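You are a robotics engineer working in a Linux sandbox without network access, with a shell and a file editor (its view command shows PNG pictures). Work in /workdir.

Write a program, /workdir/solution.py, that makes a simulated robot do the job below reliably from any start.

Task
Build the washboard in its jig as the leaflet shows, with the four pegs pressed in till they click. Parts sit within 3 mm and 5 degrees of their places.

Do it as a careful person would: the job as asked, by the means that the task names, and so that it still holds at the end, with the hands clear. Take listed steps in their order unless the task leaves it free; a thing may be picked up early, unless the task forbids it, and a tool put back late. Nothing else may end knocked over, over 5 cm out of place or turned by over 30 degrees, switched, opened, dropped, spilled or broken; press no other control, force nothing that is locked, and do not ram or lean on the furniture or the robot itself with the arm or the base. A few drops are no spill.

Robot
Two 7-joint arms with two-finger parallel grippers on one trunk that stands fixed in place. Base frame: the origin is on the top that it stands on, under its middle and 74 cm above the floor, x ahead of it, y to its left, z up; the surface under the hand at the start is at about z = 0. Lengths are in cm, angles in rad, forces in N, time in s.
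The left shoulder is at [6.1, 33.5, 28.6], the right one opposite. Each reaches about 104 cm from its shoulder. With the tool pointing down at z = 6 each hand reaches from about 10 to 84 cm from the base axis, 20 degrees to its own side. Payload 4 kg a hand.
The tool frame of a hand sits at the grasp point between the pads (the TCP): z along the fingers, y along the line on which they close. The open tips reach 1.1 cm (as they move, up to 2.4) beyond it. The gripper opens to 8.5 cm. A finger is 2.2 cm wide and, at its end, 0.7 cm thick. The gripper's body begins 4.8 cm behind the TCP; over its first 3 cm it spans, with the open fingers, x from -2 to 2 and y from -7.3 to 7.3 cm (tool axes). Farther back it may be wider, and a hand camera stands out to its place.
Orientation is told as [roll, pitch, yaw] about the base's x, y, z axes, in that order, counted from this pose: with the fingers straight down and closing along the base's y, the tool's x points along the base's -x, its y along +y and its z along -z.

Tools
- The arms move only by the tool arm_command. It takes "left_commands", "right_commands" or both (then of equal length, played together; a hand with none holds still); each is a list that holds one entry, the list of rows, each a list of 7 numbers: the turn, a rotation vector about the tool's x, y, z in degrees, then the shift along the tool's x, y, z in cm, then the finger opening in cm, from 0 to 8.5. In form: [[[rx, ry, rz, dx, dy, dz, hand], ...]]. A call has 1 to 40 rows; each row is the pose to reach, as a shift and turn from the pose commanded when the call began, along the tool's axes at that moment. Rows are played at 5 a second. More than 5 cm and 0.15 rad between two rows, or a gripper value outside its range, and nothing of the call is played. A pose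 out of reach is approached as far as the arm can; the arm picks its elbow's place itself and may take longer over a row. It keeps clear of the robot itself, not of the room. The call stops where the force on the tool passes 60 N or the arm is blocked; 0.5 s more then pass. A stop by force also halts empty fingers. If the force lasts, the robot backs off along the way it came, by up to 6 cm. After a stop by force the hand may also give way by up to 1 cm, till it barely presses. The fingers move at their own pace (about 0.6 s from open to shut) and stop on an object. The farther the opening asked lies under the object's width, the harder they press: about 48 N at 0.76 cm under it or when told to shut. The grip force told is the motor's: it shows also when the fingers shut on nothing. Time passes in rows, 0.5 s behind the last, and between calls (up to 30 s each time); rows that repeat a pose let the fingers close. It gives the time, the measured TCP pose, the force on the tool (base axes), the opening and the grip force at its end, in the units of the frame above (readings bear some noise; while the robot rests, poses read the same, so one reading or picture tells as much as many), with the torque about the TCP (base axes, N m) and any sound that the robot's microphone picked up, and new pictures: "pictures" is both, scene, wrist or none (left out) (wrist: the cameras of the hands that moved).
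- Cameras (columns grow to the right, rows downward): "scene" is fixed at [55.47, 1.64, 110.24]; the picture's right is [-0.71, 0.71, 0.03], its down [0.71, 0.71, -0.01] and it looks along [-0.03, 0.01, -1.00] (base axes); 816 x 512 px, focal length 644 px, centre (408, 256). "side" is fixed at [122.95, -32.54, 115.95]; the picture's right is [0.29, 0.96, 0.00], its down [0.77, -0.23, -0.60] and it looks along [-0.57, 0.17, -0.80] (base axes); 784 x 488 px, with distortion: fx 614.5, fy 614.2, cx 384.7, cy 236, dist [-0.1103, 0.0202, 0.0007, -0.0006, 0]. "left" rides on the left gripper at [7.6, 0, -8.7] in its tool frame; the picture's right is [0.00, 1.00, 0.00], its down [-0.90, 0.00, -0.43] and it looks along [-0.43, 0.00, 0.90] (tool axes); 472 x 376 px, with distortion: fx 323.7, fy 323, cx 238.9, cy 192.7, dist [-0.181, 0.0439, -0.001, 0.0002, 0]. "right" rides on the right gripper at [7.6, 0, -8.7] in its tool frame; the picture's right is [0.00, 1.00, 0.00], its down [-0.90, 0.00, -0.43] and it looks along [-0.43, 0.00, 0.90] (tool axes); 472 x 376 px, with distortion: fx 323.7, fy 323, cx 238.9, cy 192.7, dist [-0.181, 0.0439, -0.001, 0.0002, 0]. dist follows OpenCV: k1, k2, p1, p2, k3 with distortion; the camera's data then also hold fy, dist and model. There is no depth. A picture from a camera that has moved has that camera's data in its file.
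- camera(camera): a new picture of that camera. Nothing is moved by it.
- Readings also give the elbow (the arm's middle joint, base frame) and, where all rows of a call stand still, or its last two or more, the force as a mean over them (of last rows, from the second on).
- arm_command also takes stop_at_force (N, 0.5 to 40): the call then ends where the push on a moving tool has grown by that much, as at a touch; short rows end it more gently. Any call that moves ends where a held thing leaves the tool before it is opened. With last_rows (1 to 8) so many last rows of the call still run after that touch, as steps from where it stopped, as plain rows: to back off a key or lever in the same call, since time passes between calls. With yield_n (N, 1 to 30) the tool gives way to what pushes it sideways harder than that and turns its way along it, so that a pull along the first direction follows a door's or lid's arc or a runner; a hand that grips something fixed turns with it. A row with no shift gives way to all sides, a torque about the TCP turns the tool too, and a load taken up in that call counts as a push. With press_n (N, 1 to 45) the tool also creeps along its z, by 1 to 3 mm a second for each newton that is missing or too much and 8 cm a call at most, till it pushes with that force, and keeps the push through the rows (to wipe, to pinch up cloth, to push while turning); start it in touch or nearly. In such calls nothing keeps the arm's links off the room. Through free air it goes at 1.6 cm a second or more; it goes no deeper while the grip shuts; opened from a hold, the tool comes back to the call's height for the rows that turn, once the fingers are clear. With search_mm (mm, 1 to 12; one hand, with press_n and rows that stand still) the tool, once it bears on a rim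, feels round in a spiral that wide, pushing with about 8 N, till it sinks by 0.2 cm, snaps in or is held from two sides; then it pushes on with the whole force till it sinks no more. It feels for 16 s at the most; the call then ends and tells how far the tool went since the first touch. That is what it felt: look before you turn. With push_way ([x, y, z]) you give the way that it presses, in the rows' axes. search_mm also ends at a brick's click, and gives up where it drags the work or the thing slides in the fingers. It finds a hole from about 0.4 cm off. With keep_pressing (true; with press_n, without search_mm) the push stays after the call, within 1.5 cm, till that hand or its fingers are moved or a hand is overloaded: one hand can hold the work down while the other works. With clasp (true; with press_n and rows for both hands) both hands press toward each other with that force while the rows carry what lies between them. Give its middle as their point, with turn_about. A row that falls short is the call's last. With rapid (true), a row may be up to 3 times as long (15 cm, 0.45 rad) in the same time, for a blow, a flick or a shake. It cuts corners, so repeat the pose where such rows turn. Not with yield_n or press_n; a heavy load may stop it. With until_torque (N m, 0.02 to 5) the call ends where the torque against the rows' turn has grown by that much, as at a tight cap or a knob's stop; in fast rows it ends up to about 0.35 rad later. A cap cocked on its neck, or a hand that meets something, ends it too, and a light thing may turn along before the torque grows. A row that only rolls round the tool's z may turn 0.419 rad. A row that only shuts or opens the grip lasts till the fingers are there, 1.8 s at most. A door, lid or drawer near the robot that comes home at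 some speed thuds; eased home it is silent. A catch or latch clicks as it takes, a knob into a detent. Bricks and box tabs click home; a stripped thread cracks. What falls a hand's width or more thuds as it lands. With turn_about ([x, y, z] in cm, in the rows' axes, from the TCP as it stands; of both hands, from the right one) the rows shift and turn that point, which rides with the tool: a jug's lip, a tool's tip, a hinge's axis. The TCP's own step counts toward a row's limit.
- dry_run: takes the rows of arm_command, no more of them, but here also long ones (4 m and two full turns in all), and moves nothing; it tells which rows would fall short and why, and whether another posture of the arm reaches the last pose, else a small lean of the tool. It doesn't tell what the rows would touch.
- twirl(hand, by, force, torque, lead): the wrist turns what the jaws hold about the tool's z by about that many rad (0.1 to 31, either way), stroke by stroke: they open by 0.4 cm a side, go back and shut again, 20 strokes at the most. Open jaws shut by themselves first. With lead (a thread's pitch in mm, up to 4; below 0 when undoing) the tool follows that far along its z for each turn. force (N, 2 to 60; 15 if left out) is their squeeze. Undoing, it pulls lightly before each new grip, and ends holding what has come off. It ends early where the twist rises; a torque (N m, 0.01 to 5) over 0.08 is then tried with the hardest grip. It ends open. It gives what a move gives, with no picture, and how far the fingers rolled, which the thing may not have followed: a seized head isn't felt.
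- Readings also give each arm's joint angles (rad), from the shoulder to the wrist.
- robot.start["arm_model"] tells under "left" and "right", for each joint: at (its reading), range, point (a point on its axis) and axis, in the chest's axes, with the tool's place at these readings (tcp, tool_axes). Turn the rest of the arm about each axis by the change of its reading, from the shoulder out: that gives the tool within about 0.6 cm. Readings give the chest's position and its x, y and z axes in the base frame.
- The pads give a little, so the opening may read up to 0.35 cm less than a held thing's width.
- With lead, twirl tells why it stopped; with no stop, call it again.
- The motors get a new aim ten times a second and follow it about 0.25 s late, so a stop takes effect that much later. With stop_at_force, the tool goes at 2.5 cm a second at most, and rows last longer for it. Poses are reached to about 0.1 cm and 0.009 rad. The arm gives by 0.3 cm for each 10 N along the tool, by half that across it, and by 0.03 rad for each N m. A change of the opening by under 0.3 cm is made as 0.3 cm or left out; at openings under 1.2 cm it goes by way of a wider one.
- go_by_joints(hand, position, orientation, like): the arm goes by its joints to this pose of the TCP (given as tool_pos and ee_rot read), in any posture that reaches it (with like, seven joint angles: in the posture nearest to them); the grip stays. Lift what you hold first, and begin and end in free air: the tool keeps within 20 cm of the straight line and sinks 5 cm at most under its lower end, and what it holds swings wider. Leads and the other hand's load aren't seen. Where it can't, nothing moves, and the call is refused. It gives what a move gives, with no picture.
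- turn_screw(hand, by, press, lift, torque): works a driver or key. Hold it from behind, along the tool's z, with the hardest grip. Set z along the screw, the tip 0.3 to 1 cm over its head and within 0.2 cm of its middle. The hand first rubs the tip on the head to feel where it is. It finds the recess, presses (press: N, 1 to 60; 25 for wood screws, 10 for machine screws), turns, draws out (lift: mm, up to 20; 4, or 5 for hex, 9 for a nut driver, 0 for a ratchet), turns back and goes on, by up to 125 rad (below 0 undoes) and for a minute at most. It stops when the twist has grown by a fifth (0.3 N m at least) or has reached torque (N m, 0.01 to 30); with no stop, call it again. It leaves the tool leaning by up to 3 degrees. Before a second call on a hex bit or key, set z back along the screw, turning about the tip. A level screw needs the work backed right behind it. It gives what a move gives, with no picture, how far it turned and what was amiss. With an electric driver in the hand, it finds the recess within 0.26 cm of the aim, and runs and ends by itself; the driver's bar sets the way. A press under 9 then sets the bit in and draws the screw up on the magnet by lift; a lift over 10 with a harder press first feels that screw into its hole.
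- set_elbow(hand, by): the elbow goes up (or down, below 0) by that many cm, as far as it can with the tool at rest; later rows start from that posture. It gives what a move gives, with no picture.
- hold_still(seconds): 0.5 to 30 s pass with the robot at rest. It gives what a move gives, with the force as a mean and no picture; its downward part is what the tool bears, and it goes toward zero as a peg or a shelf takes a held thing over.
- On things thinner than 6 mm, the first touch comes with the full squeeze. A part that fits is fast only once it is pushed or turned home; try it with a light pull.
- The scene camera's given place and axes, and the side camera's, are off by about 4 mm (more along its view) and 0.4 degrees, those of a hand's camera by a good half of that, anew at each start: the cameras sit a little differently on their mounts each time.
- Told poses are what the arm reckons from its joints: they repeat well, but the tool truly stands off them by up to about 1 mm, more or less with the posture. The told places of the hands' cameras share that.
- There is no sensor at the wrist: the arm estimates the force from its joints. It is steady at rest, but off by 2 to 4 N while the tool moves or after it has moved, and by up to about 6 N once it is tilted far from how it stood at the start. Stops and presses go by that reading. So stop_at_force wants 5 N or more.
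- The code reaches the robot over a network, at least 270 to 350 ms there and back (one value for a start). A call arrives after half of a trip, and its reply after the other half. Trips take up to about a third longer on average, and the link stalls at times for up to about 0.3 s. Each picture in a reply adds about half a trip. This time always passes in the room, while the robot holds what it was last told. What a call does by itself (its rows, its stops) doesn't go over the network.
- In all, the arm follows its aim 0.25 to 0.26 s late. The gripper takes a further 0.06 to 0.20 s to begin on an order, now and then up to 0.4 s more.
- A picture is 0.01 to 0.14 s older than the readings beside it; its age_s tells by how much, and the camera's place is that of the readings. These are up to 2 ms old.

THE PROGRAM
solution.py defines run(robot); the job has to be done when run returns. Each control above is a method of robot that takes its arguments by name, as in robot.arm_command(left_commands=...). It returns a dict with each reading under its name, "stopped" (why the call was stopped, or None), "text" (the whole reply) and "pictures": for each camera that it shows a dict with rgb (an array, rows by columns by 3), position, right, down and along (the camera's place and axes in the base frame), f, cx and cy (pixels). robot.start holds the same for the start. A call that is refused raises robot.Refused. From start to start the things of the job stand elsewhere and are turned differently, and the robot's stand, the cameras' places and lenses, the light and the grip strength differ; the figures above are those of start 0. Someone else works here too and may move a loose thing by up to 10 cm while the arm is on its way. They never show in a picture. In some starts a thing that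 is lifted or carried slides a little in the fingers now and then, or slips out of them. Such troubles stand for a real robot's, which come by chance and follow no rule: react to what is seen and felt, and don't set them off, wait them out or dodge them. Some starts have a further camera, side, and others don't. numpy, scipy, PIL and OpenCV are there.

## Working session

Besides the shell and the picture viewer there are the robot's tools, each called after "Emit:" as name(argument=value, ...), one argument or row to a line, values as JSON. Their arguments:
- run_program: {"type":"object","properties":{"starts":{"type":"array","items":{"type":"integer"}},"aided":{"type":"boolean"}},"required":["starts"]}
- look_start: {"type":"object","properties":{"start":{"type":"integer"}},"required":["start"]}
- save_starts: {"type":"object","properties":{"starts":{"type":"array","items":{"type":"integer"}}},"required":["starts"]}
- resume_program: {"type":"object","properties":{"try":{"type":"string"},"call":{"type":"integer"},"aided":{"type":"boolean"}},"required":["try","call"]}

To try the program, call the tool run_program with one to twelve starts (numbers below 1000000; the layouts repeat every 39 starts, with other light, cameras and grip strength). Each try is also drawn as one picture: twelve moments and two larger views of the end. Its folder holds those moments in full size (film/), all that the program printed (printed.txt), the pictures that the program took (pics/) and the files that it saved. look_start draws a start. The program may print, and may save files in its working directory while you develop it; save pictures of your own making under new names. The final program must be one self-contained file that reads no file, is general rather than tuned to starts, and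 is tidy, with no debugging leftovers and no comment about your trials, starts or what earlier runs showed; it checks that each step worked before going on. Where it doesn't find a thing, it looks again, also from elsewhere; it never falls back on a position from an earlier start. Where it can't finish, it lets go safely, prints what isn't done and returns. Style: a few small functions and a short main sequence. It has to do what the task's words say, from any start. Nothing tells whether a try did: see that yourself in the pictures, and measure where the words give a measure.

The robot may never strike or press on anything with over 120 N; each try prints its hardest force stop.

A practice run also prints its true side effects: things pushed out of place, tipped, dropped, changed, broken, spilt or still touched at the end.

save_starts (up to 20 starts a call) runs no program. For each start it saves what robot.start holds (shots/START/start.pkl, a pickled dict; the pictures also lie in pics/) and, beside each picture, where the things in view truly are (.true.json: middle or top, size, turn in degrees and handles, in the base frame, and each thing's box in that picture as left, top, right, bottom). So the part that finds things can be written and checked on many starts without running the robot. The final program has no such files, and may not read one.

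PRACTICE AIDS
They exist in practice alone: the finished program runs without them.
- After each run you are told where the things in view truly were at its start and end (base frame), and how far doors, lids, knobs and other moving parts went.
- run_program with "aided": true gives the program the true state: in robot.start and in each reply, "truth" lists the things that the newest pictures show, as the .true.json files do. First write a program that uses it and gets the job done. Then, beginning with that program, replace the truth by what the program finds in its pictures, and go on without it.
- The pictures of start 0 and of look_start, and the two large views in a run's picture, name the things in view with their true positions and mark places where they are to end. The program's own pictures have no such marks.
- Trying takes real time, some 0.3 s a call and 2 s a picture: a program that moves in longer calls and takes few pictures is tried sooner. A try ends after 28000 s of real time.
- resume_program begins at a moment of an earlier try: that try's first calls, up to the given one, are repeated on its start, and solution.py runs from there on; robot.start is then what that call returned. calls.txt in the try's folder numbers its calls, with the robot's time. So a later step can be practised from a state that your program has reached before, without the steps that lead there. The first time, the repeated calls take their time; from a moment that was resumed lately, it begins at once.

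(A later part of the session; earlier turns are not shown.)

```bash
cd /workdir && cat src/10_geometry.py src/20_shapes.py src/30_camera.py
```

```text
"""Builds the washboard in its jig: leg, four rails, two boards, second leg, four pegs.

Lengths are in cm and angles in rad. A pose is a 4 x 4 matrix in the base frame, unless it is
said to be in another. Parts are found in the pictures of the hand cameras, and measured by laying
the edges of their known shapes on those in the picture: before the grasp, in the hand, and in place.
"""
from collections import Counter, namedtuple
from itertools import product

import cv2
import numpy as np
from numpy.linalg import inv, norm
from scipy.spatial.transform import Rotation

# ---------------------------------------------------------------- sizes of the kit

JIG_TOP = 1.0                        # the floor of the jig; its x runs from HEAD to FEET
MORTISES = (-15.2, -8.0, -3.0, 10.5)  # along a leg, from its middle
RAIL_BODY, RAIL_END = 6.5, 8.4       # from a rail's middle to its shoulders and to its ends
BOARD_HALF_HEIGHT = 6.45
PEG_HEAD, PEG_SHANK, PEG_HALF = 0.95, 0.28, 1.2   # two radii, and the length of head and of shank
TRAY_TOP = 0.8                       # the parts are laid out on trays
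HOLDERS = (-9.6, -3.2, 3.2, 9.6)     # along the rail tray, from its middle
RIB = 0.87                           # from one rib of the panel to the next
BOARDS = ("head board", "ribbed panel")
UP = np.array([0.0, 0.0, 1.0])


class Stuck(Exception):
    """A step did not work out; astray is a thing that has to be looked for anew."""

    def __init__(self, why, astray=None):
        super().__init__(why)
        self.astray = astray


# ---------------------------------------------------------------- poses


def frame(position=(0, 0, 0), axes=np.eye(3)):
    pose = np.eye(4)
    pose[:3, :3], pose[:3, 3] = axes, position
    return pose


def shift(x=0.0, y=0.0, z=0.0):
    return frame((x, y, z))


def turn(x=0.0, y=0.0, z=0.0):
    return frame(axes=Rotation.from_rotvec([x, y, z]).as_matrix())


def twist(six):
    return shift(*six[:3]) @ turn(*six[3:])


def untwist(pose):
    return np.r_[pose[:3, 3], Rotation.from_matrix(pose[:3, :3]).as_rotvec()]


def level(x, y, z, yaw):
    return shift(x, y, z) @ turn(z=yaw)


def heading(pose):
    return np.arctan2(pose[1, 0], pose[0, 0])


def apply(pose, points):
    return np.asarray(points) @ pose[:3, :3].T + pose[:3, 3]


def distance(a, b):
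    return norm(a[:3, 3] - b[:3, 3])


def angle_between(a, b):
    return norm(untwist(inv(a) @ b)[3:])


def wrap(angle):
    return (angle + np.pi) % (2 * np.pi) - np.pi


def swing(start, end):
    """The rotation vector of the least turn that takes one direction to another."""
    axis = np.cross(start, end)
    if norm(axis) < 1e-9:
        return np.array([np.pi * (start @ end < 0), 0, 0])
    return axis / norm(axis) * np.arctan2(norm(axis), start @ end)


def line(start, end, step, turn_step=0.12):
    """Evenly spaced poses after start, up to end."""
    change = untwist(inv(start) @ end)
    count = int(max(1, np.ceil(norm(change[:3]) / step), np.ceil(norm(change[3:]) / turn_step)))
    return [start @ twist(change * k / count) for k in range(1, count + 1)]


def box(middle, half):
    return frame(middle), np.array(half, float)


def placed(pose, boxes):
    return [(pose @ place, half) for place, half in boxes]


def box_points(boxes, spacing=1.5):
    """Points that fill the boxes."""
    grids = [apply(place, list(product(*(np.linspace(-size, size, int(2 * size / spacing) + 2) for size in half))))
             for place, half in boxes]
    return np.concatenate([np.zeros((0, 3)), *grids])


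def beyond(points, place, half):
    """How far each point is from a box; below 0 inside it."""
    x, y, z = np.moveaxis(np.abs((points - place[:3, 3]) @ place[:3, :3]) - half, -1, 0)
    outside = np.sqrt(np.maximum(x, 0) ** 2 + np.maximum(y, 0) ** 2 + np.maximum(z, 0) ** 2)
    return outside + np.minimum(np.maximum(np.maximum(x, y), z), 0)


def gaps(centres, radii, boxes, enough=2.0):
    """For each row of balls: how near it comes to the boxes, up to a gap that is enough."""
    nearest, middles = np.full(len(centres), enough), centres.mean(1)
    sizes = (norm(centres - middles[:, None], axis=2) + radii).max(1)
    for one in boxes:
        near = beyond(middles, *one) < sizes + nearest
        if near.any():
            nearest[near] = np.minimum(nearest[near], (beyond(centres[near], *one) - radii).min(1))
    return nearest


def hidden(eye, points, boxes):
    """Which points have a box between them and the eye."""
    blocked = np.zeros(len(points), bool)
    for place, half in boxes:
        start = (eye - place[:3, 3]) @ place[:3, :3]
        rays = (points - eye) @ place[:3, :3] + 1e-12
        near, far = (0.01 - half - start) / rays, (half - 0.01 - start) / rays
        enter, leave = np.minimum(near, far).max(1), np.maximum(near, far).min(1)
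        blocked |= (enter < leave) & (enter < 1) & (leave > 0)
    return blocked


# ---------------------------------------------------------------- shapes


class Shape:
    """Boxes that stand for a thing, and points on its edges, each with the edge's direction and darker side."""

    def __init__(self, *boxes):
        self.boxes = list(boxes)
        self.edges = np.zeros((0, 3, 3))

    def add(self, points, along, darker=(0, 0, 0)):
        self.edges = np.r_[self.edges, np.stack(np.broadcast_arrays(points, along, darker), axis=1)]

    def line(self, start, end, count, darker=(0, 0, 0)):
        along = np.subtract(end, start)
        self.add(np.linspace(start, end, count + 2)[1:-1], along / norm(along), darker)

    def rectangle(self, middle, half_x, half_y, counts, dark_inside=0):
        x, y, z = middle
        for side in (-1, 1):
            dark = -side * dark_inside
            self.line((x - half_x, y + side * half_y, z), (x + half_x, y + side * half_y, z), counts[0], (0, dark, 0))
            self.line((x + side * half_x, y - half_y, z), (x + side * half_x, y + half_y, z), counts[1], (dark, 0, 0))

    def circle(self, z, radius, count, dark_inside=0):
        angles = np.linspace(0, 2 * np.pi, count, endpoint=False)
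        outward = np.c_[np.cos(angles), np.sin(angles), np.zeros(count)]
        self.add(radius * outward + z * UP, np.cross(UP, outward), -dark_inside * outward)

    def seen_from(self, eye):
        return self.edges


class Plate(Shape):
    """A plate on the table, known by its outline."""

    def __init__(self, half_x, half_y, top, dark, *boxes):
        super().__init__(box((0, 0, top / 2), (half_x, half_y, top / 2)), *boxes)
        self.dark = dark
        self.rectangle((0, 0, top), half_x, half_y, (int(2.5 * half_x) + 5, int(2.5 * half_y) + 5), dark_inside=1)

    def seen_from(self, eye):
        edges = self.edges.copy()
        edges[np.sum((eye - edges[:, 0]) * edges[:, 2], axis=1) < 0, 0, 2] = 0
        edges[:, 2] *= self.dark
        return edges


class Board(Shape):
    """Upright, with its faces toward y; known by its outline and, if it has ribs, by their ends."""

    def __init__(self, half_width, bevel, ribs=0):
        super().__init__(box((0, 0, 0), (half_width - 0.1, 0.1, BOARD_HALF_HEIGHT - 0.1)))
        self.core, self.bevel, self.ribs = np.array([half_width, 0.3, BOARD_HALF_HEIGHT]) - bevel, bevel, ribs
        rate = np.pi * ribs / half_width
        for x, side in product(np.linspace(-half_width, half_width, 4 * ribs + 1)[1:-1], (-1, 1)):
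            along = np.array([1, -side * 0.09 * rate * np.sin(rate * x), 0])
            self.add([(x, side * (0.21 + 0.09 * np.cos(rate * x)), BOARD_HALF_HEIGHT)], along / norm(along))

    def seen_from(self, eye):
        shape = Shape()
        for axis, signs in product(range(3), product((-1, 1), repeat=2)):
            out, along = np.insert(signs, axis, 0), np.eye(3)[axis]
            middle = out * self.core
            faces = np.sum(out * (eye - middle) > 0)
            normal = np.cross(along, eye - middle) if faces == 1 else out
            middle = middle + self.bevel * normal / norm(normal) * np.sign(normal @ out)
            if (faces == 1 or (faces == 2 and axis == 1)) and (axis > 0 or (out[2] > 0 and not self.ribs)):
                shape.line(middle - along * self.core, middle + along * self.core, 6 if axis == 1 else 16)
        return np.r_[self.edges, shape.edges]


class Peg(Shape):
    """Head up, with its neck at the origin; known by its outline."""

    radii, heights = (0.1, PEG_SHANK, PEG_SHANK, 0.94, 0.92, 0.82, 0.5), (-1.22, -1.1, -0.01, 0, 0.8, 1.02, 1.1)

    def __init__(self):
        heads = [(turn(z=yaw) @ shift(z=PEG_HALF / 2), np.array([0.88, 0.37, PEG_HALF / 2]))
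                 for yaw in np.arange(4) * np.pi / 4]
        super().__init__(*heads, box((0, 0, -PEG_HALF / 2), (PEG_SHANK, PEG_SHANK, PEG_HALF / 2)))
        for k in (0, 1, 3, 4, 5, 6):
            self.circle(self.heights[k], self.radii[k], int(8 + 32 * self.radii[k]))

    def seen_from(self, eye):
        sides = Shape()
        for k, side in product((1, 3), (-1, 1)):
            angle = np.arctan2(eye[1], eye[0]) + side * np.arccos(min(1, self.radii[k] / norm(eye[:2])))
            sides.line(*(apply(turn(z=angle), (self.radii[j], 0, self.heights[j])) for j in (k, k + 1)), 7)
        edges = np.r_[self.edges, sides.edges]
        points = edges[:, 0]
        edges[:, 2] = np.where(points[:, 2:] < 0, -0.5, 0.4) * PEG_HALF * UP - points
        rays = points + np.linspace(-2, 2, 61)[:, None, None] * (eye - points) / norm(eye - points, axis=1, keepdims=True)
        radius = np.min([np.interp(rays[..., 2] + dz, self.heights, self.radii, 0, 0) for dz in (-0.015, 0.015)], axis=0)
        return edges[~(norm(rays[..., :2], axis=-1) < radius - 0.015).any(0)]


def jig_shape():
    stops = [box((x, y, 1.5), (1.5, 0.4, 0.5)) for x in (-11.6, 13.5) for y in (-2.15, 2.15)]
    ends = [box((x, 0, 1.5), (0.4, 1.5, 0.5)) for x in (-17.55, 17.55)]
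    return Plate(19, 4, JIG_TOP, True, *stops, *ends)


def leg_shape():
    cuts = np.reshape([-17, *np.add.outer(MORTISES, (-0.675, 0.675)).ravel(), 17], (-1, 2))
    shape = Shape(*(box((0, y, 0), (17, 0.41, 1)) for y in (-1.19, 1.19)),
                  *(box(((a + b) / 2, 0, 0), ((b - a) / 2, 1, 1)) for a, b in cuts))
    shape.rectangle((0, 0, 1), 17, 1.6, (44, 5))
    for x in MORTISES:
        shape.rectangle((x, 0, 1), 0.675, 0.775, (5, 5), dark_inside=1)
    return shape


def rail_shape():
    """Upright, with its grooves facing along x; only its upper tenon has a hole for a peg."""
    side, lip, tenon_x, tenon_y = 1.185, 0.38, 0.6, 0.7
    cheeks = [box((0, k * (side + lip) / 2, 0), (side, (side - lip) / 2, RAIL_BODY)) for k in (-1, 1)]
    shape = Shape(box((0, 0, 0), (tenon_x, tenon_y, RAIL_END - 0.05)), *cheeks)
    for i, j in product((-1, 1), repeat=2):
        shape.line((i * side, j * side, -RAIL_BODY), (i * side, j * side, RAIL_BODY), 14)
        shape.line((i * side, j * lip, -RAIL_BODY), (i * side, j * lip, RAIL_BODY), 14, darker=(0, -j, 0))
        shape.line((-side, i * side, j * RAIL_BODY), (side, i * side, j * RAIL_BODY), 6)
        for k in (-1, 1):
            shape.line((i * side, j * lip, k * RAIL_BODY), (i * side, j * side, k * RAIL_BODY), 3)
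            shape.line((i * tenon_x, j * tenon_y, k * RAIL_BODY), (i * tenon_x, j * tenon_y, k * RAIL_END), 3)
    shape.circle(RAIL_END, 0.295, 16, dark_inside=1)
    return shape


def hole_shape():
    """The hole in the end of a tenon."""
    shape = Shape()
    shape.circle(0, 0.295, 24, dark_inside=1)
    return shape


def rail_tray_shape():
    holders = [box((x, y, top / 2), (half, half, top / 2))
               for x, half, top in ((-3.2, 1.6, 2.9), (3.6, 1.2, 2.2)) for y in HOLDERS]
    return Plate(6.5, 12, TRAY_TOP, False, *holders)


def panel_tray_shape():
    return Plate(7.5, 8.5, TRAY_TOP, False, *(box((x, 0, 1.6), (1.15, half, 1.6)) for x, half in ((-4.1, 4.9), (4.1, 2.35))))


def leaflet_shape():
    """A sheet that leans toward y over its base plate."""
    sheet = shift(0, -2.9, 13.3) @ turn(x=-0.47), np.array([21.5, 0.8, 15.0])
    return Plate(21, 9.65, 0.3, False, sheet, box((0, 3, 9), (14, 5.5, 9)))


def pad_shape():
    """The pads of the open fingers, in the tool's frame."""
    shape = Shape()
    for k in (-1, 1):
        shape.line((1.125, k * 4.39, -2.5), (1.125, k * 4.39, 0.6), 12, darker=(0, -k, 0))
        shape.line((1.125, k * 4.9, -2.5), (1.125, k * 4.9, -0.2), 10, darker=(0, k, 0))
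        shape.line((1.125, k * 4.4, -2.74), (1.125, k * 4.9, -2.74), 4)
        shape.line((-1.125, k * 4.275, -2.5), (-1.125, k * 4.275, 0.6), 12, darker=(0, k, 0))
        shape.line((-0.7, k * 4.275, 1.06), (0.6, k * 4.275, 1.06), 6, darker=(0, 0, -1))
    return shape


PADS = pad_shape()
SHAPES = {"jig": jig_shape(), "leg": leg_shape(), "rail": rail_shape(), "peg": Peg(), "hole": hole_shape(),
          "head board": Board(2.95, 0.14), "ribbed panel": Board(6.1, 0.02, ribs=14),
          "rail tray": rail_tray_shape(), "panel tray": panel_tray_shape(),
          "leg tray": Plate(18.5, 6, TRAY_TOP, False), "leaflet": leaflet_shape()}
FLAT = (0.5, 0.5, 0.01, 0.0003, 0.0003, 0.06)   # how far a thing may be from where it was seen, along and about its axes
ANYHOW = (0.5, 0.5, 0.5, 0.1, 0.1, 0.1)
SPREADS = {"leg": (0.5, 0.5, 0.2, 0.1, 0.01, 0.06), "rail": (0.5, 0.5, 0.01, 0.01, 0.01, 0.2),
           **dict.fromkeys(BOARDS, (0.5, 0.5, 0.01, 0.03, 0.0003, 0.1))}


class Thing:
    """Something on the table, where it was last seen."""

    def __init__(self, kind, pose, fallen=False):
        self.kind, self.pose = kind, pose
        self.shape = SHAPES[kind]
        self.fallen = fallen    # whether it may lie anyhow, not as the kit is laid out
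        self.source = pose      # where it was last picked up
        self.built = False      # whether it is in its place in the washboard
        self.pressed = False    # of a peg: whether it is home

    @property
    def spread(self):
        return np.array(FLAT if self.built else ANYHOW if self.fallen else SPREADS.get(self.kind, FLAT))

    def boxes(self):
        return placed(self.pose, self.shape.boxes)


# ---------------------------------------------------------------- pictures


class View:
    """A picture, the camera that took it, and the boxes of the fingers in it."""

    def __init__(self, picture, mount=np.eye(4), tool=None, fingers=()):
        self.rgb = cv2.GaussianBlur(picture["rgb"].astype(np.float32), (0, 0), 0.6)
        axes = np.array([picture["right"], picture["down"], picture["along"]]).T
        self.told = frame(picture["position"], Rotation.from_matrix(axes).as_matrix())
        self.pose = self.told @ mount
        self.focal = np.array([picture["f"], picture.get("fy", picture["f"])])
        self.centre = np.array([picture["cx"], picture["cy"]])
        self.distortion = np.array(picture.get("dist", np.zeros(5)), float)
        self.tool, self.fingers = tool, list(fingers)

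    @property
    def eye(self):
        return self.pose[:3, 3]

    def lens(self, points):
        """The pixels of points that are given in the camera's frame."""
        depth = np.maximum(points[..., 2], norm(points[..., :2], axis=-1) / 3 + 0.01)
        x, y = points[..., 0] / depth, points[..., 1] / depth
        k1, k2, p1, p2, k3 = self.distortion
        r = np.minimum(x * x + y * y, 2)
        gain = 1 + r * (k1 + r * (k2 + r * k3))
        bent = [x * gain + 2 * p1 * x * y + p2 * (r + 2 * x * x), y * gain + p1 * (r + 2 * y * y) + 2 * p2 * x * y]
        return np.stack(bent, axis=-1) * self.focal + self.centre

    def pixels(self, points):
        return self.lens(apply(inv(self.pose), points))

    def rays(self, pixels):
        lens = np.array([[self.focal[0], 0, self.centre[0]], [0, self.focal[1], self.centre[1]], [0, 0, 1]])
        flat = cv2.undistortPoints(np.reshape(pixels, (-1, 1, 2)).astype(float), lens, self.distortion)[:, 0]
        return np.c_[flat, np.ones(len(flat))] @ self.pose[:3, :3].T

    def on_plane(self, pixels, z):
        rays = self.rays(pixels)
        return self.eye + rays * (z - self.eye[2]) / rays[:, 2:]

    def shows(self, points, boxes=()):
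        """Which points lie in the picture and behind neither a finger nor one of the boxes."""
        pixels = self.pixels(points)
        inside = ((pixels > 3) & (pixels < np.array(self.rgb.shape[1::-1]) - 4)).all(1)
        inside[inside] = ~hidden(self.eye, points[inside], [*self.fingers, *boxes])
        return inside

    def tinted(self, tint, boxes):
        """A weighted sum of the log colours, less its wider mean; NaN on the picture's rim, the fingers and the boxes."""
        clear = np.pad(np.ones(np.subtract(self.rgb.shape[:2], 2), np.float32), 1)
        for one in [*self.fingers, *boxes]:
            cv2.fillConvexPoly(clear, cv2.convexHull(self.pixels(box_points([one], 4)).astype(np.int32)), 0)
        tinted = np.log(self.rgb + 8) @ np.float32(tint)
        mean = cv2.blur(tinted * clear, (151, 151)) / (cv2.blur(clear, (151, 151)) + 1e-6)
        return np.where(clear > 0, tinted - mean, np.nan)


def sample(image, pixels):
    """The image at pixels, which come as an array of rows by columns by 2."""
    pixels = pixels.astype(np.float32)
    return cv2.remap(image, pixels[..., 0], pixels[..., 1], cv2.INTER_CUBIC, borderMode=cv2.BORDER_REPLICATE)


def nearest_edges(view, edges, pose, reach):
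    """For edges at a pose in the camera's frame: the nearby edges of the picture, their normals and weights."""
    pixels = view.lens(apply(pose, edges[:, 0]))
    along, darker = (view.lens(apply(pose, edges[:, 0] + 0.01 * edges[:, k])) - pixels for k in (1, 2))
    along /= norm(along, axis=1, keepdims=True) + 1e-12
    normals = along[:, ::-1] * [1, -1]
    offsets = np.arange(-reach - 1.5, reach + 1.6, 0.5)
    across = pixels[:, None] + offsets[:, None] * normals[:, None]
    colours = np.mean([sample(view.rgb, across + k * along[:, None]) for k in (-1.5, 0, 1.5)], axis=0)
    change = colours[:, 2:] - colours[:, :-2]
    grey = change.mean(2)
    strength = np.sqrt(grey ** 2 + 3 * change.var(2))
    strength[np.sum(darker * normals, axis=1)[:, None] * grey > 0] = 0
    before, here, after, offsets = strength[:, :-2], strength[:, 1:-1], strength[:, 2:], offsets[2:-2]
    score = np.sqrt(here) * ((here > before) & (here >= after)) * np.exp(-0.5 * (offsets / reach) ** 2)
    best = np.arange(len(edges)), score.argmax(1)
    found = score[best] > 0
    bend = np.minimum(before[best] - 2 * here[best] + after[best], -1e-6)
    offset = offsets[best[1]] + found * 0.25 * (before[best] - after[best]) / bend
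    return pixels + offset[:, None] * normals, normals, found * np.clip((here[best] - 1.5) / 8, 0, 1)


def align(sightings, poses_for, spread, start=None, reaches=(8, 4, 2, 2)):
    """Find the numbers that lay edges on those of the pictures.

    sightings are pairs of a view and edges; poses_for(numbers) gives the pose of each in its
    camera's frame; spread is how far from 0 each number is likely to be. Returns the numbers and,
    for each, the share of the edge points that tell of it and lie on an edge of the picture.
    """
    spread = np.array(spread, float)
    numbers = np.zeros(len(spread)) if start is None else np.array(start, float)
    for reach in reaches:
        found = [nearest_edges(view, edges, pose, reach) for (view, edges), pose in zip(sightings, poses_for(numbers))]
        pixels, normals, weights = (np.concatenate(part) for part in zip(*found))

        def misses(guess):
            drawn = [view.lens(apply(pose, edges[:, 0])) for (view, edges), pose in zip(sightings, poses_for(guess))]
            return np.sum((np.concatenate(drawn) - pixels) * normals, axis=1)

        miss = misses(numbers)
        slopes = np.array([misses(numbers + 1e-3 * nudge) - miss for nudge in np.diag(spread)]).T / 1e-3
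        step = np.zeros(len(spread))
        for scale in np.geomspace(reach / 2, max(0.35, reach / 8), 8):
            weighted = slopes.T * 4 * weights / (1 + ((miss + slopes @ step) / scale) ** 2) ** 2
            step = -np.linalg.solve(weighted @ slopes + np.eye(len(step)), weighted @ miss + numbers / spread)
        numbers = numbers + step * spread
    agrees = (np.abs(miss + slopes @ step) < 0.8) * np.minimum(1, 3 * weights)
    return numbers, agrees @ slopes ** 2 / (np.sum(slopes ** 2, axis=0) + 1e-9)


def sighting(view, thing, pose, boxes):
    """The view and those edges of the thing that it shows, if the thing is at this pose."""
    edges = thing.shape.seen_from(apply(inv(pose), view.eye))
    own = [] if thing.kind == "peg" else placed(pose, thing.shape.boxes)
    return view, edges[view.shows(apply(pose, edges[:, 0]), [*boxes, *own])]


def fit(views, thing, spread, boxes=(), pivot=None, start=np.zeros(6), reaches=(8, 4, 2, 2), play=0.0):
    """The thing's pose near its last one, and how well the pictures bear it out, from 0 to 1.

    spread is how far it may have shifted along and turned about the axes of pivot, or its own;
    play is how far each camera may be from its place.
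    """
    pivot = thing.pose if pivot is None else pivot
    rest, cameras = inv(pivot) @ thing.pose, [inv(view.pose) @ pivot for view in views]
    plays = np.full(2 * len(views) if play else 0, play)
    numbers = np.r_[start, 0 * plays]
    for stage in (reaches[:1], reaches[1:]):
        sightings = [sighting(view, thing, pivot @ twist(numbers[:6]) @ rest, boxes) for view in views]
        used = [k for k, (_, edges) in enumerate(sightings) if len(edges) >= 12]
        if not used:
            return thing.pose, 0.0

        def poses_for(guess):
            moved = twist(guess[:6]) @ rest
            return [shift(*guess[6 + 2 * k:8 + 2 * k]) @ cameras[k] @ moved for k in used]

        numbers, support = align([sightings[k] for k in used], poses_for, np.r_[spread, plays], numbers, stage)
    return pivot @ twist(numbers[:6]) @ rest, support[:3][np.array(spread[:3]) >= 0.5 * max(spread[:3])].min()


def best_of(fits):
    return max(fits, key=lambda result: result[1])


def refit(views, thing, spread, boxes, pivot=None, starts=()):
    """Like fit, but it looks farther off only if the pictures do not clearly show the thing near its last pose."""
    fits = [fit(views, thing, np.divide(spread, 3), boxes, pivot, reaches=(2.5, 2, 2))]
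    if fits[0][1] < 0.65:
        fits += [fit(views, thing, spread, boxes, pivot, np.array(start, float)) for start in (np.zeros(6), *starts)]
    pose, support = best_of(fits)
    return (pose, support) if support > fits[0][1] + 0.1 else fits[0]


def calibrate(arm, views, things):
    """Find how the hand's camera sits, from its own finger pads and from things that several views show."""
    def poses(numbers):
        return [thing.pose @ twist(six) for thing, six in zip(things, numbers[6:].reshape(-1, 6))]

    def in_cameras(numbers):
        mount, moved = twist(numbers[:6]), poses(numbers)
        return [inv(arm.camera @ mount), *(inv(view.told @ mount) @ moved[k] for view, k in pairs)]

    pads = View(arm.robot.start["pictures"][arm.hand]), PADS.edges
    boxes = [one for thing in things for one in thing.boxes()]
    spread = np.concatenate([[0.25] * 3, [0.005] * 3, *(thing.spread for thing in things)])
    numbers = np.r_[untwist(arm.mount), np.zeros(6 * len(things))]
    pairs = list(product(views, range(len(things))))
    for reaches in ((5, 3), (2, 2)) if things else ((16, 12, 8, 4, 2, 2),):
        seen = {(view, k): sighting(view, things[k], poses(numbers)[k], boxes) for view, k in pairs}
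        pairs = [pair for pair in pairs if len(seen[pair][1]) >= 12]
        numbers, _ = align([pads, *(seen[pair] for pair in pairs)], in_cameras, spread, numbers, reaches)
        arm.mount = twist(numbers[:6])
        for view in views:
            view.pose = view.told @ arm.mount
```

```bash
cd /workdir && cat src/40_arm.py src/50_find.py
```

```text
# ---------------------------------------------------------------- arms

DOWN = frame(axes=np.diag([-1.0, 1.0, -1.0]))   # the tool at roll, pitch and yaw 0
OPEN = 8.5
CARRY = 8.0                                     # loads go this high over the table, in case they slide in the fingers


def tip_reach(opening):
    """How far the finger tips reach beyond the TCP."""
    return np.interp(opening, [0, 2.5, 4.5, 6.5, 8.5], [2.4, 2.33, 2.12, 1.72, 1.1])


def finger_boxes(opening):
    """What the fingers hide from the hand's camera, in the tool's frame."""
    tip, half = tip_reach(opening), opening / 2
    return [box((0, side * y, z), size) for side in (-1, 1) for y, z, size in (
        (half + 0.35, tip - 1.9, (1.15, 0.45, 2.0)), (half + 1.0, tip - 2.3, (0.95, 0.45, 1.8)),
        (half + 1.9, tip - 5.6, (1.9, 1.9, 2.1)))]


def hand_balls(opening):
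    """Balls (x, y, z, radius) that stand for the fingers and for the rest of the hand, in the tool's frame."""
    tip, half = tip_reach(opening), opening / 2
    finger = [(x, half + y, tip - z, 0.04) for x in np.linspace(-1.1, 1.1, 5)
              for y, z in ((0, 0), (0.7, 0), (0, 0.7), (1.3, 0.7), (0, 1.5), (1.3, 1.5))]
    finger += [(x, half + 0.65, tip - z, 0.7) for x in (-0.5, 0.5) for z in (2.2, 3.2)]
    finger += [(x, y, z, 1.0) for x in (-0.8, 0.8) for y, z in (
        (half + 1.0, tip - 4.5), (half + 2.2, tip - 4.8), (3.2 + 0.7 * half, tip - 6.5), (5.4 + 0.25 * half, -6.8))]
    body = [(0, 0, -6.9, 2.1), (-4.2, 0, -10, 2.6), (8, 0, -10, 2.5), (6, -2.5, -15, 3), (6, 2.5, -15, 3)]
    body += [(0, 0, -z, 4.3 if z < 20 else 5.5) for z in (11, 15, 19, 23, 27, 31)]
    return np.r_[finger, np.multiply(finger, [1, -1, 1, 1])], np.array(body)


class Arm:
    """One arm: its readings, its reach and its plain moves."""

    def __init__(self, robot, hand):
        self.robot, self.hand, self.reply = robot, hand, robot.start
        self.aim, self.opening = self.pose, OPEN
        self.camera = inv(self.pose) @ View(robot.start["pictures"][hand]).told
        self.mount = np.eye(4)               # the camera's true pose in its told one
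        self.load, self.hold = None, None    # what is in the hand, and its pose in the tool's frame
        self.width = 0.0                     # of the load, between the fingers
        model = robot.start["arm_model"][hand]
        shoulder, elbow, wrist = np.array(model["point"])[[1, 3, 5]]
        self.shoulder = shoulder + robot.start["chest position"]
        self.lengths = norm(elbow - shoulder), norm(wrist - elbow), norm(model["tcp"] - wrist)
        self.signs, turned = [], np.eye(3)
        for axis, angle in zip(model["axis"], model["at"]):
            straight = turned.T @ axis
            self.signs.append(np.sign(straight.sum()))
            turned = turned @ turn(*straight * angle)[:3, :3]

    def reading(self, name):
        return self.reply[f"{self.hand}_{name}"]

    @property
    def pose(self):
        return frame(self.reading("tool_pos"), Rotation.from_euler("xyz", self.reading("ee_rot")).as_matrix()) @ DOWN

    @property
    def gap(self):
        return self.reading("finger_gap")

    def posture(self, poses):
        """For an array of tool poses, with the elbow up: joint angles, elbow, wrist, and room left in the joints."""
        upper, fore, hand = self.lengths
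        wrist = poses[:, :3, 3] - hand * poses[:, :3, 2]
        out = wrist - self.shoulder
        span, bearing = norm(out, axis=1), np.arctan2(out[:, 1], out[:, 0])
        bend = np.arccos(np.clip((span ** 2 - upper ** 2 - fore ** 2) / (2 * upper * fore), -1, 1))
        lean = np.arccos(out[:, 2] / span) - np.arctan2(fore * np.sin(bend), upper + fore * np.cos(bend))
        elbow = self.shoulder + Rotation.from_euler("ZY", np.c_[bearing, lean]).apply(upper * UP)
        rest = Rotation.from_euler("ZY", np.c_[bearing, lean + bend]).inv().as_matrix() @ poses[:, :3, :3]
        roll, flex = np.arctan2(rest[:, 1, 2], rest[:, 0, 2]), np.arccos(np.clip(rest[:, 2, 2], -1, 1))
        spin = np.arctan2(-rest[:, 2, 1], rest[:, 2, 0])
        room = np.min([(upper + fore - 0.9 - span) / 10, (span - 30) / 10, 1.9 - np.abs(roll),
                       flex - 0.35, 1.97 - flex, 2.8 - np.abs(spin)], axis=0)
        return np.c_[bearing, lean, 0 * lean, bend, roll, flex, spin] * self.signs, elbow, wrist, room

    def drawn_in(self, poses):
        """The poses, with those beyond the arm's reach moved level toward the shoulder."""
        upper, fore, hand = self.lengths
        out = poses[:, :3, 3] - hand * poses[:, :3, 2] - self.shoulder
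        radius = norm(out[:, :2], axis=1)
        limit = np.sqrt(np.maximum((upper + fore - 1.0) ** 2 - out[:, 2] ** 2, 1)) - 0.6 * np.maximum(out[:, 2] - 27, 0)
        poses = poses.copy()
        poses[:, :2, 3] -= out[:, :2] * np.maximum(0, 1 - limit / radius)[:, None]
        return poses

    def raised(self, pose, by):
        return self.drawn_in((shift(z=by) @ pose)[None])[0]

    def clearance(self, poses, opening, boxes, carried=np.zeros((0, 3))):
        """For an array of tool poses: how near hand, arm and carried points come to the boxes."""
        _, elbow, wrist, _ = self.posture(poses)
        links = np.stack([elbow + (end - elbow) * k for end in (wrist, self.shoulder) for k in (0.2, 0.4, 0.6, 0.8)], 1)
        free = gaps(links, 5, boxes)
        for balls in filter(len, (*hand_balls(opening), np.pad(carried, ((0, 0), (0, 1))))):
            centres = balls[:, :3] @ poses[:, :3, :3].transpose(0, 2, 1) + poses[:, None, :3, 3]
            free = np.minimum(free, gaps(centres, balls[:, 3], boxes))
        return free

    def play(self, poses, **options):
        """Run through the poses; True if nothing stopped the arm."""
        for first in range(0, len(poses), 24):
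            changes = [untwist(inv(self.aim) @ pose) for pose in poses[first:first + 24]]
            rows = [[*np.degrees(six[3:]).tolist(), *six[:3].tolist(), min(float(self.opening), OPEN)] for six in changes]
            self.reply = self.robot.arm_command(**{f"{self.hand}_commands": [rows]}, **options)
            done = not self.reply["stopped"] and "out of reach" not in self.reply["text"]
            self.aim = poses[first:first + 24][-1] if done and "press_n" not in options else self.pose
            if self.load:
                self.load.pose = self.pose @ self.hold
                if self.gap < min(0.7, self.width / 2):
                    lost, self.load = self.load, None
                    raise Stuck(f"the {lost.kind} slipped out of the hand", lost)
            if not done:
                return False
        return True

    def arrive(self, poses):
        """Run through poses in free air, and learn from where the arm ends how its aim lies."""
        turned = np.cumsum([angle_between(a, b) for a, b in zip([self.aim, *poses], poses)])
        for stretch in np.split(np.array([*poses, poses[-1]]), np.flatnonzero(np.diff(turned // 1.0)) + 1):
            if not self.play(stretch):
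                raise Stuck(f"the {self.hand} arm was stopped on its way: {self.reply['stopped'] or 'out of reach'}")
            if turned[-1] > 0.3 and abs(self.reading("joint angles")[2]) > 0.3:     # turning the hand lowers the elbow
                self.reply = self.robot.set_elbow(hand=self.hand, by=15)
        error = untwist(inv(self.aim) @ self.pose)
        self.aim = self.aim @ twist(error * (1 if norm(error[:3]) > 0.2 else 0.4))

    def go(self, pose, step=2.5):
        self.arrive(line(self.aim, pose, step))

    def rise_to(self, height):
        self.play(line(self.aim, self.raised(self.aim, max(0, height - self.aim[2, 3])), 2.5))

    def load_boxes(self):
        return placed(self.hold, self.load.shape.boxes) if self.load else []

    def way_to(self, pose, boxes):
        return route(self, self.aim, pose, boxes, max(self.gap, self.opening), self.load_boxes())

    def travel(self, pose, boxes):
        poses = self.way_to(pose, boxes)
        if poses is None:
            raise Stuck(f"the {self.hand} arm has no free way")
        self.arrive(poses)

    def feel(self, pose, force, step=0.12):
        """Move gently to the pose; True if it met no such force."""
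        return self.play(line(self.aim, pose, step), stop_at_force=force)

    def settle(self, pose, tips):
        """Hover at the pose, with the tips (points in the tool's frame) as exactly over their places as may be.

        The arm leaves out very small steps, so each correction is made by way of a larger one.
        """
        places, aim = apply(pose, tips), pose
        about = frame(places.mean(0))
        levers = np.cross(UP, places - places.mean(0))
        for tolerance in np.linspace(0.02, 0.05, 7):
            if not self.play([*line(self.aim, about @ level(0, 0, 0.5, 0.03) @ inv(about) @ aim, 2), aim, aim]):
                raise Stuck(f"the {self.hand} arm was stopped over its place")
            miss = (places - apply(self.pose, tips)) * [1, 1, 0]
            if norm(miss, axis=1).max() < tolerance:
                return
            yaw = np.sum(levers * miss) / (np.sum(levers ** 2) + 20)
            aim = about @ level(*0.7 * miss.mean(0), 0.7 * yaw) @ inv(about) @ aim

    def set_opening(self, opening):
        self.opening = opening
        self.play([self.aim] * 3)

    def go_by_joints(self, pose):
        angles = Rotation.from_matrix((pose @ DOWN)[:3, :3]).as_euler("xyz")
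        self.reply = self.robot.go_by_joints(hand=self.hand, position=pose[:3, 3].tolist(), orientation=angles.tolist(),
                                             like=self.posture(pose[None])[0][0].tolist())
        self.aim = self.pose
        self.go(pose)

    def look(self, at_load=False):
        picture = self.robot.camera(camera=self.hand)["pictures"][self.hand]
        tool = View(picture).told @ inv(self.camera)
        in_front = [*finger_boxes(self.gap), *([] if at_load else self.load_boxes())]
        return View(picture, self.mount, tool, placed(tool, in_front))

    def looking_at(self, point, axes, away):
        """The tool pose with these axes that has the point in the middle of the picture, so far away."""
        camera = frame(axes=axes[:3, :3]) @ self.camera
        return frame(point - away * camera[:3, 2] - camera[:3, 3], axes[:3, :3])


def lean_and_yaw(pose):
    lean = swing(-UP, pose[:3, 2])
    return lean, heading(turn(*-lean) @ pose @ DOWN)


def arch(start, end, height, winding):
    """Poses that rise to a height, cross over while they turn the given way round, and come down."""
    (lean, yaw), (end_lean, end_yaw) = lean_and_yaw(start), lean_and_yaw(end)
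    spin = wrap(end_yaw - yaw) + 2 * np.pi * winding
    top, end_top = shift(z=height - start[2, 3]) @ start, shift(z=height - end[2, 3]) @ end
    count = int(max(distance(top, end_top) / 2.5, (abs(spin) + norm(end_lean - lean)) / 0.13)) + 1
    across = [frame(top[:3, 3] + k * (end_top - top)[:3, 3]) @ turn(*lean + k * (end_lean - lean))
              @ turn(z=yaw + k * spin) @ DOWN for k in np.linspace(0, 1, count + 1)[1:]]
    return np.array([*line(start, top, 2.5), *across, *line(end_top, end, 2.5)])


def route(arm, start, end, boxes, opening, load=(), margins=(1.5, 0.5, 0.2)):
    """A free way from one tool pose to another, as low as may be; None if there is none.

    load is the boxes of what the hand carries, in the tool's frame.
    """
    carried = box_points(load)
    lowest = max(start[2, 3], end[2, 3])
    if len(carried) and norm((end - start)[:2, 3]) > 9:
        lowest = max(lowest, start[2, 3] + CARRY - apply(start, carried)[:, 2].min())
    heights = [*np.arange(lowest, max(lowest, 42) + 1, 3), *np.arange(lowest - 5, 22, -5)]
    spin = wrap(lean_and_yaw(end)[1] - lean_and_yaw(start)[1])
    for margin, height, winding in product(margins, heights, (0, -np.sign(spin))):
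        poses = arm.drawn_in(arch(start, end, height, winding))
        poses[-1] = end
        if arm.posture(poses)[3].min() < min(0, arm.posture(start[None])[3][0]) - 0.1:
            continue
        from_ends = np.minimum(*(norm(poses[:, :3, 3] - pose[:3, 3], axis=1) for pose in (start, end)))
        if np.all(arm.clearance(poses, opening, boxes, carried) > np.minimum(margin, 0.25 * from_ends - 0.3)):
            return [pose for a, b in zip([start, *poses], poses) for pose in line(a, b, 4.5, 0.14)]
    return None


# ---------------------------------------------------------------- finding things

TABLE = box((50, 0, -10), (200, 200, 10))
WHOLE_TABLE = (45, -5), (40, 50)                # its middle and half its size
CELL = 1 / 3                                    # of the maps that things are looked for in
DARK, BRIGHT, RED, PALE = (-1, 0, 0), (1, 0, 0), (1, -1, 0), (-1, 1, 0)   # weights of log red, green and blue
GREY, PLUM = (-1, 0, 1), (0.3, -1.3, 1)


def ring(inner, outer, z, counts, x=0.0, y=0.0):
    """Pairs of points, one on an inner and one on an outer rectangle."""
    pairs = []
    for side in (-1, 1):
        pairs += [((x + k, y + side * inner[1], z), (x + k, y + side * outer[1], z))
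                  for k in np.linspace(-inner[0], inner[0], counts[0] + 2)[1:-1]]
        pairs += [((x + side * inner[0], y + k, z), (x + side * outer[0], y + k, z))
                  for k in np.linspace(-inner[1], inner[1], counts[1] + 2)[1:-1]]
    return pairs


def cue(tint, contrast, share, *pairs):
    """In each pair of points the first has more of the tint, by about the contrast, in this share of the views."""
    return tint, contrast, share, np.concatenate(pairs).astype(float)


def tray_look(least, half_x, half_y, counts):
    rim = ring((half_x - 0.6, half_y - 0.6), (half_x + 0.6, half_y + 0.6), 0.6, counts)
    return Look(least, [0], 120, [cue(PALE, 0.1, 0.5, rim)])


def lying_look(tint, contrast, pairs, lie):
    return Look(0.36, pairs[0][0][2] + UNDER, 72, [cue(tint, contrast, 0.5, pairs)], lie)


# How a thing looks from above: the least merit of a find, the heights and the number of headings to try,
# the cues, and the thing's pose in the level frame that the cues are given in.
Look = namedtuple("Look", "least heights headings cues lie", defaults=[np.eye(4)])
UNDER = np.array([0, 0.9, 2, 3.2])              # how high what a fallen part lies on may be
LABELS = [((x, 3, 1), (x, -3, 1)) for x in (-16.8, -16, -15.2, -14.4, 14.8, 15.6, 16.4, 17.2)]
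SHEET = [ring((19.5, 0), (23, 6), z, (count, 1), y=z / 2 - 9.4) for z, count in ((8, 0), (16, 0), (24, 6))]
LEG_CUES = [cue(DARK, 0.9, 0.5, *(ring((0.2, 0.25), (1.15, 1.2), 1, (1, 1), x) for x in MORTISES))]
RAIL_CUES = [cue(DARK, 0.7, 0.6, ring((0, 0), (0.55, 0.55), RAIL_END, (1, 1))),
             cue(RED, 0.15, 0.9, *(ring((0.3, 0.3), (2.6, 2.6), z, (1, 1)) for z in (-4.4, 0.6, 5.6)))]
HEAD_CUES = [cue(tint, contrast, 0.6, ring((0.5, 0.5), (1.5, 1.5), 0, (3, 3))) for tint, contrast in ((DARK, 0.35), (PLUM, 0.1))]
LAID_OUT = {
    "jig": Look(0.25, [0], 180, [cue(DARK, 0.5, 0.5, ring((18.2, 3.2), (19.8, 4.8), 0.5, (10, 4)), LABELS)]),
    "leaflet": Look(0.15, [0], 90, [cue(GREY, 0.4, 0.8, ring((19.5, 8.2), (22.5, 11.2), 0, (8, 4)), *SHEET)]),
    "leg": Look(0.4, [1.8], 240, LEG_CUES),
    "rail": Look(0.22, [9.4], 1, RAIL_CUES),
    "head board": Look(0.25, [7.3], 72, [cue(RED, 0.4, 0.5, *(ring((2.4, 0), (3.8, 2.5), z, (3, 1)) for z in (-2.3, 1.7, 5.7)))]),
    "ribbed panel": Look(0.18, [7.3], 72, [cue(GREY, 0.3, 0.8, *(ring((5.5, 0), (7, 2.5), z, (4, 1)) for z in (-2.3, 1.7, 5.7)))]),
    "rail tray": tray_look(0.18, 6.5, 12, (6, 10)),
    "leg tray": tray_look(0.15, 18.5, 6, (14, 5)),
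    "panel tray": tray_look(0.18, 7.5, 8.5, (7, 8)),
}
FALLEN = {
    "leg": [Look(0.36, 1 + UNDER, 240, LEG_CUES)],
    "rail": [Look(0.22, RAIL_END + UNDER, 1, RAIL_CUES),
             lying_look(BRIGHT, 0.2, ring((7, 0.8), (7.2, 1.7), 1.2, (8, 0)), turn(y=np.pi / 2)),
             lying_look(DARK, 0.4, ring((7, 0), (7, 0.8), 1.2, (8, 0)), turn(y=np.pi / 2))],     # with a groove on top
    "head board": [lying_look(RED, 0.4, ring((2.3, 5.8), (3.7, 7.2), 0.3, (3, 6)), turn(x=np.pi / 2))],
    "ribbed panel": [lying_look(GREY, 0.4, ring((5.3, 5.6), (6.9, 7.3), 0.3, (5, 5)), turn(x=np.pi / 2))],
    "peg": [Look(0.3, [0.8, 1.7, 2.9], 1, HEAD_CUES, shift(z=-PEG_HALF / 2))],
}
PEG_ON_TOP = FALLEN["peg"][0]._replace(heights=[19])


def tint_map(views, tinted, points, share):
    """The tint that a share of the views has at a grid of points; NaN where none shows them."""
    layers = np.sort([sample(image, view.pixels(points)) for view, image in zip(views, tinted)], axis=0)
    rank = np.maximum(np.isfinite(layers).sum(0, keepdims=True) - 1, 0) * (1 - share)
    return np.mean([np.take_along_axis(layers, k.astype(int), 0)[0] for k in (rank, rank + 0.5)], axis=0)


def scan(views, look, middle, half, masks, count):
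    """For each height of a look: the poses in a rectangle of the table that best have it, with scores from 0 to 1."""
    yaws = np.arange(look.headings) * 2 * np.pi / look.headings
    corner, (rows, columns) = np.subtract(middle[:2], half), (int(2 * size / CELL) for size in half)
    tints = [[view.tinted(tint, masks) / contrast for view in views] for tint, contrast, _, _ in look.cues]
    for height in look.heights:
        scores = np.zeros((len(yaws), rows, columns), np.float32)
        for tinted, (_, _, share, pairs) in zip(tints, look.cues):
            margin = int(norm(pairs[..., :2], axis=-1).max() / CELL) + 2
            ground = corner + CELL * (np.dstack(np.indices((rows + 2 * margin, columns + 2 * margin))) - margin)
            for z in np.unique(pairs[..., 2]):
                plane = tint_map(views, tinted, np.dstack([ground, np.full(ground.shape[:2], height + z)]), share)
                for yaw, score in zip(yaws, scores):
                    for ends in np.rint(apply(turn(z=yaw), pairs[pairs[:, 0, 2] == z])[..., :2] / CELL).astype(int) + margin:
                        more, less = (plane[i:i + rows, j:j + columns] for i, j in ends)
                        score += np.fmin(np.fmax(more - less, 0), 1) / (len(pairs) * len(look.cues))
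        best = scores.max(0)
        peaks = np.argwhere(best == cv2.dilate(best, np.ones((9, 9))))
        for i, j in peaks[np.argsort(-best[tuple(peaks.T)])[:count]]:
            yield level(*corner + CELL * np.array([i, j]), height, yaws[scores[:, i, j].argmax()]) @ look.lie, best[i, j]


SWAYS = [shift(y=y + 6.5 * lean) @ turn(lean, 0, yaw) for y, lean, yaw in product((-1.2, 0, 1.2), (-0.04, 0.04), (-0.15, 0, 0.15))]
RIBS = [shift(count * RIB) for count in (-2, -1, 1, 2)]
TILTS = [turn(*0.2 * axis) for axis in (*np.eye(3), *-np.eye(3))]
CHANGES = {   # by kind, and whether it has fallen: the changes of a pose that a fit does not find by itself
    ("leaflet", False): [shift(y=y) for y in (-1.5, 1.5)],
    ("leg", False): [shift(z=-0.8), *(shift(z=-0.3) @ turn(roll) for roll in (-0.25, 0.25))],
    ("rail", False): [turn(z=k * np.pi / 6) for k in range(1, 6)],
    ("head board", False): SWAYS,
    ("ribbed panel", False): SWAYS + RIBS,
    ("leg", True): [*TILTS, turn(y=-0.1), turn(y=0.1), shift(z=-0.8), shift(z=0.8)],
    ("rail", True): [*TILTS, shift(z=-1.5), shift(z=1.5), *(turn(z=k * np.pi / 6) for k in range(1, 6))],
    ("head board", True): [*TILTS, shift(y=-0.8), shift(y=0.8)],
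    ("ribbed panel", True): [*TILTS, shift(y=-0.8), shift(y=0.8), turn(y=np.pi / 2), *RIBS],
}


def best_fit(views, thing, boxes):
    """The best fit near the thing's last pose, or near those that its likely changes lead to."""
    changes = [np.eye(4), *CHANGES.get((thing.kind, thing.fallen), [])]
    best = thing.pose, 0.0
    for _ in range(3):
        start = best[0]
        best = best_of([best, *(fit(views, Thing(thing.kind, start @ change), thing.spread, boxes) for change in changes)])
        if best[1] < 0.15 or (distance(best[0], start) < 0.3 and angle_between(best[0], start) < 0.1):
            break
    return best


def apart(a, b):
    return norm((a.pose - b.pose)[:3, 3] * [1, 1, 0.5]) > 1.6


def credit(thing, boxes, slack):
    """1 for a thing that may lie where it is; less if it would be in the air, or sunk into the table or the boxes."""
    if not thing.fallen or thing.kind == "peg":
        return 1
    points = box_points(thing.boxes(), 1)
    here, lower = gaps(np.array([points, points - slack * UP]), 0, [TABLE, *boxes])
    return 1 if here > -slack and lower < min(0, here - 0.1) else 0.6


def surest(rated, count):
    """So many of the things with the highest ratings, no two in one place; each entry begins with rating and thing."""
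    kept = []
    for entry in sorted(rated, key=lambda entry: -entry[0]):
        if len(kept) < count and all(apart(entry[1], other[1]) for other in kept):
            kept.append(entry)
    return kept


def confirm(views, guesses, known, count):
    """So many of the guesses, the surest first, as far as the edges in the pictures bear them out.

    A guess is a rating, a thing, and its score in units of the least merit. Pegs are too small for
    this: they are taken on their score.
    """
    finds = []
    for rating, thing, score in sorted(guesses, key=lambda guess: -guess[0]):
        if score > 1 and (len(finds) < count or rating > finds[-1][0]):
            thing.pose, support = (thing.pose, 1) if thing.kind == "peg" else best_fit(views, thing, known)
            support *= credit(thing, known, 0.6)
            if score * support > 1:
                finds = surest([*finds, (rating * support, thing)], count)
    return [thing for _, thing in finds]


def head_of(pose):
    return apply(pose, PEG_HALF / 2 * UP)


def peg_pose(head, slant, yaw):
    return frame(head) @ turn(z=yaw) @ turn(y=slant) @ shift(z=-PEG_HALF / 2)


def at_rest(pose, boxes):
    """A peg's pose set plumb or level if it nearly is, and with its head on what is under it.

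    Of a plumb peg the pictures show only the head: if that is high, the peg stands on its shank.
    """
    head, slant = head_of(pose), np.arccos(np.clip(pose[2, 2], -1, 1))
    column = head * [1, 1, 0] + np.arange(0, head[2], 0.02)[:, None] * UP
    ground = column[gaps(column[:, None], 0, boxes) < 0, 2].max(initial=0)
    if min(slant, np.pi - slant) < 0.3:
        slant = np.pi * (max(ground, head[2] - PEG_HALF / 2) < 1.9)
    elif abs(slant - np.pi / 2) < 0.08:
        slant = np.pi / 2
    radii, heights = np.array([Peg.radii[3:], Peg.heights[3:]])
    resting = ground + np.max(radii * np.sin(slant) - (heights - PEG_HALF / 2) * np.cos(slant))
    head[2] = resting if abs(resting - head[2]) < 0.7 else head[2]
    return peg_pose(head, slant, np.arctan2(pose[1, 2], pose[0, 2]))


def peg_at(views, near, boxes):
    """The pose of a peg whose head is near this point, and how well the pictures bear it out."""
    slants = [(0, 0), (np.pi, 0), *((np.pi / 2, k * np.pi / 6) for k in range(12)), *((2.2, k * np.pi / 4) for k in range(8))]

    def fit_from(pose, spread, pivot=None):
        return fit(views, Thing("peg", pose), spread, boxes, pivot, reaches=(8, 5, 3, 2, 2), play=0.05)

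    def fits_at(head):
        return [fit_from(peg_pose(head, *way), (0.4, 0.4, 0.4, 0.2, 0.2, 0.001)) for way in slants]

    look = Look(0, np.maximum(near[2] + np.array([-1, 0, 1]), 0.6), 1, HEAD_CUES)
    best = best_of([one for spot, _ in scan(views, look, near, (2.5, 2.5), [], 1) for one in fits_at(spot[:3, 3])])
    pose, support = best_of([best, *fits_at(head_of(best[0]))])
    pose = at_rest(pose, boxes)
    return fit_from(pose, (0.4, 0.4, 0.001, 0.001, 0.001, 0.03), frame(head_of(pose)))[0], support
```

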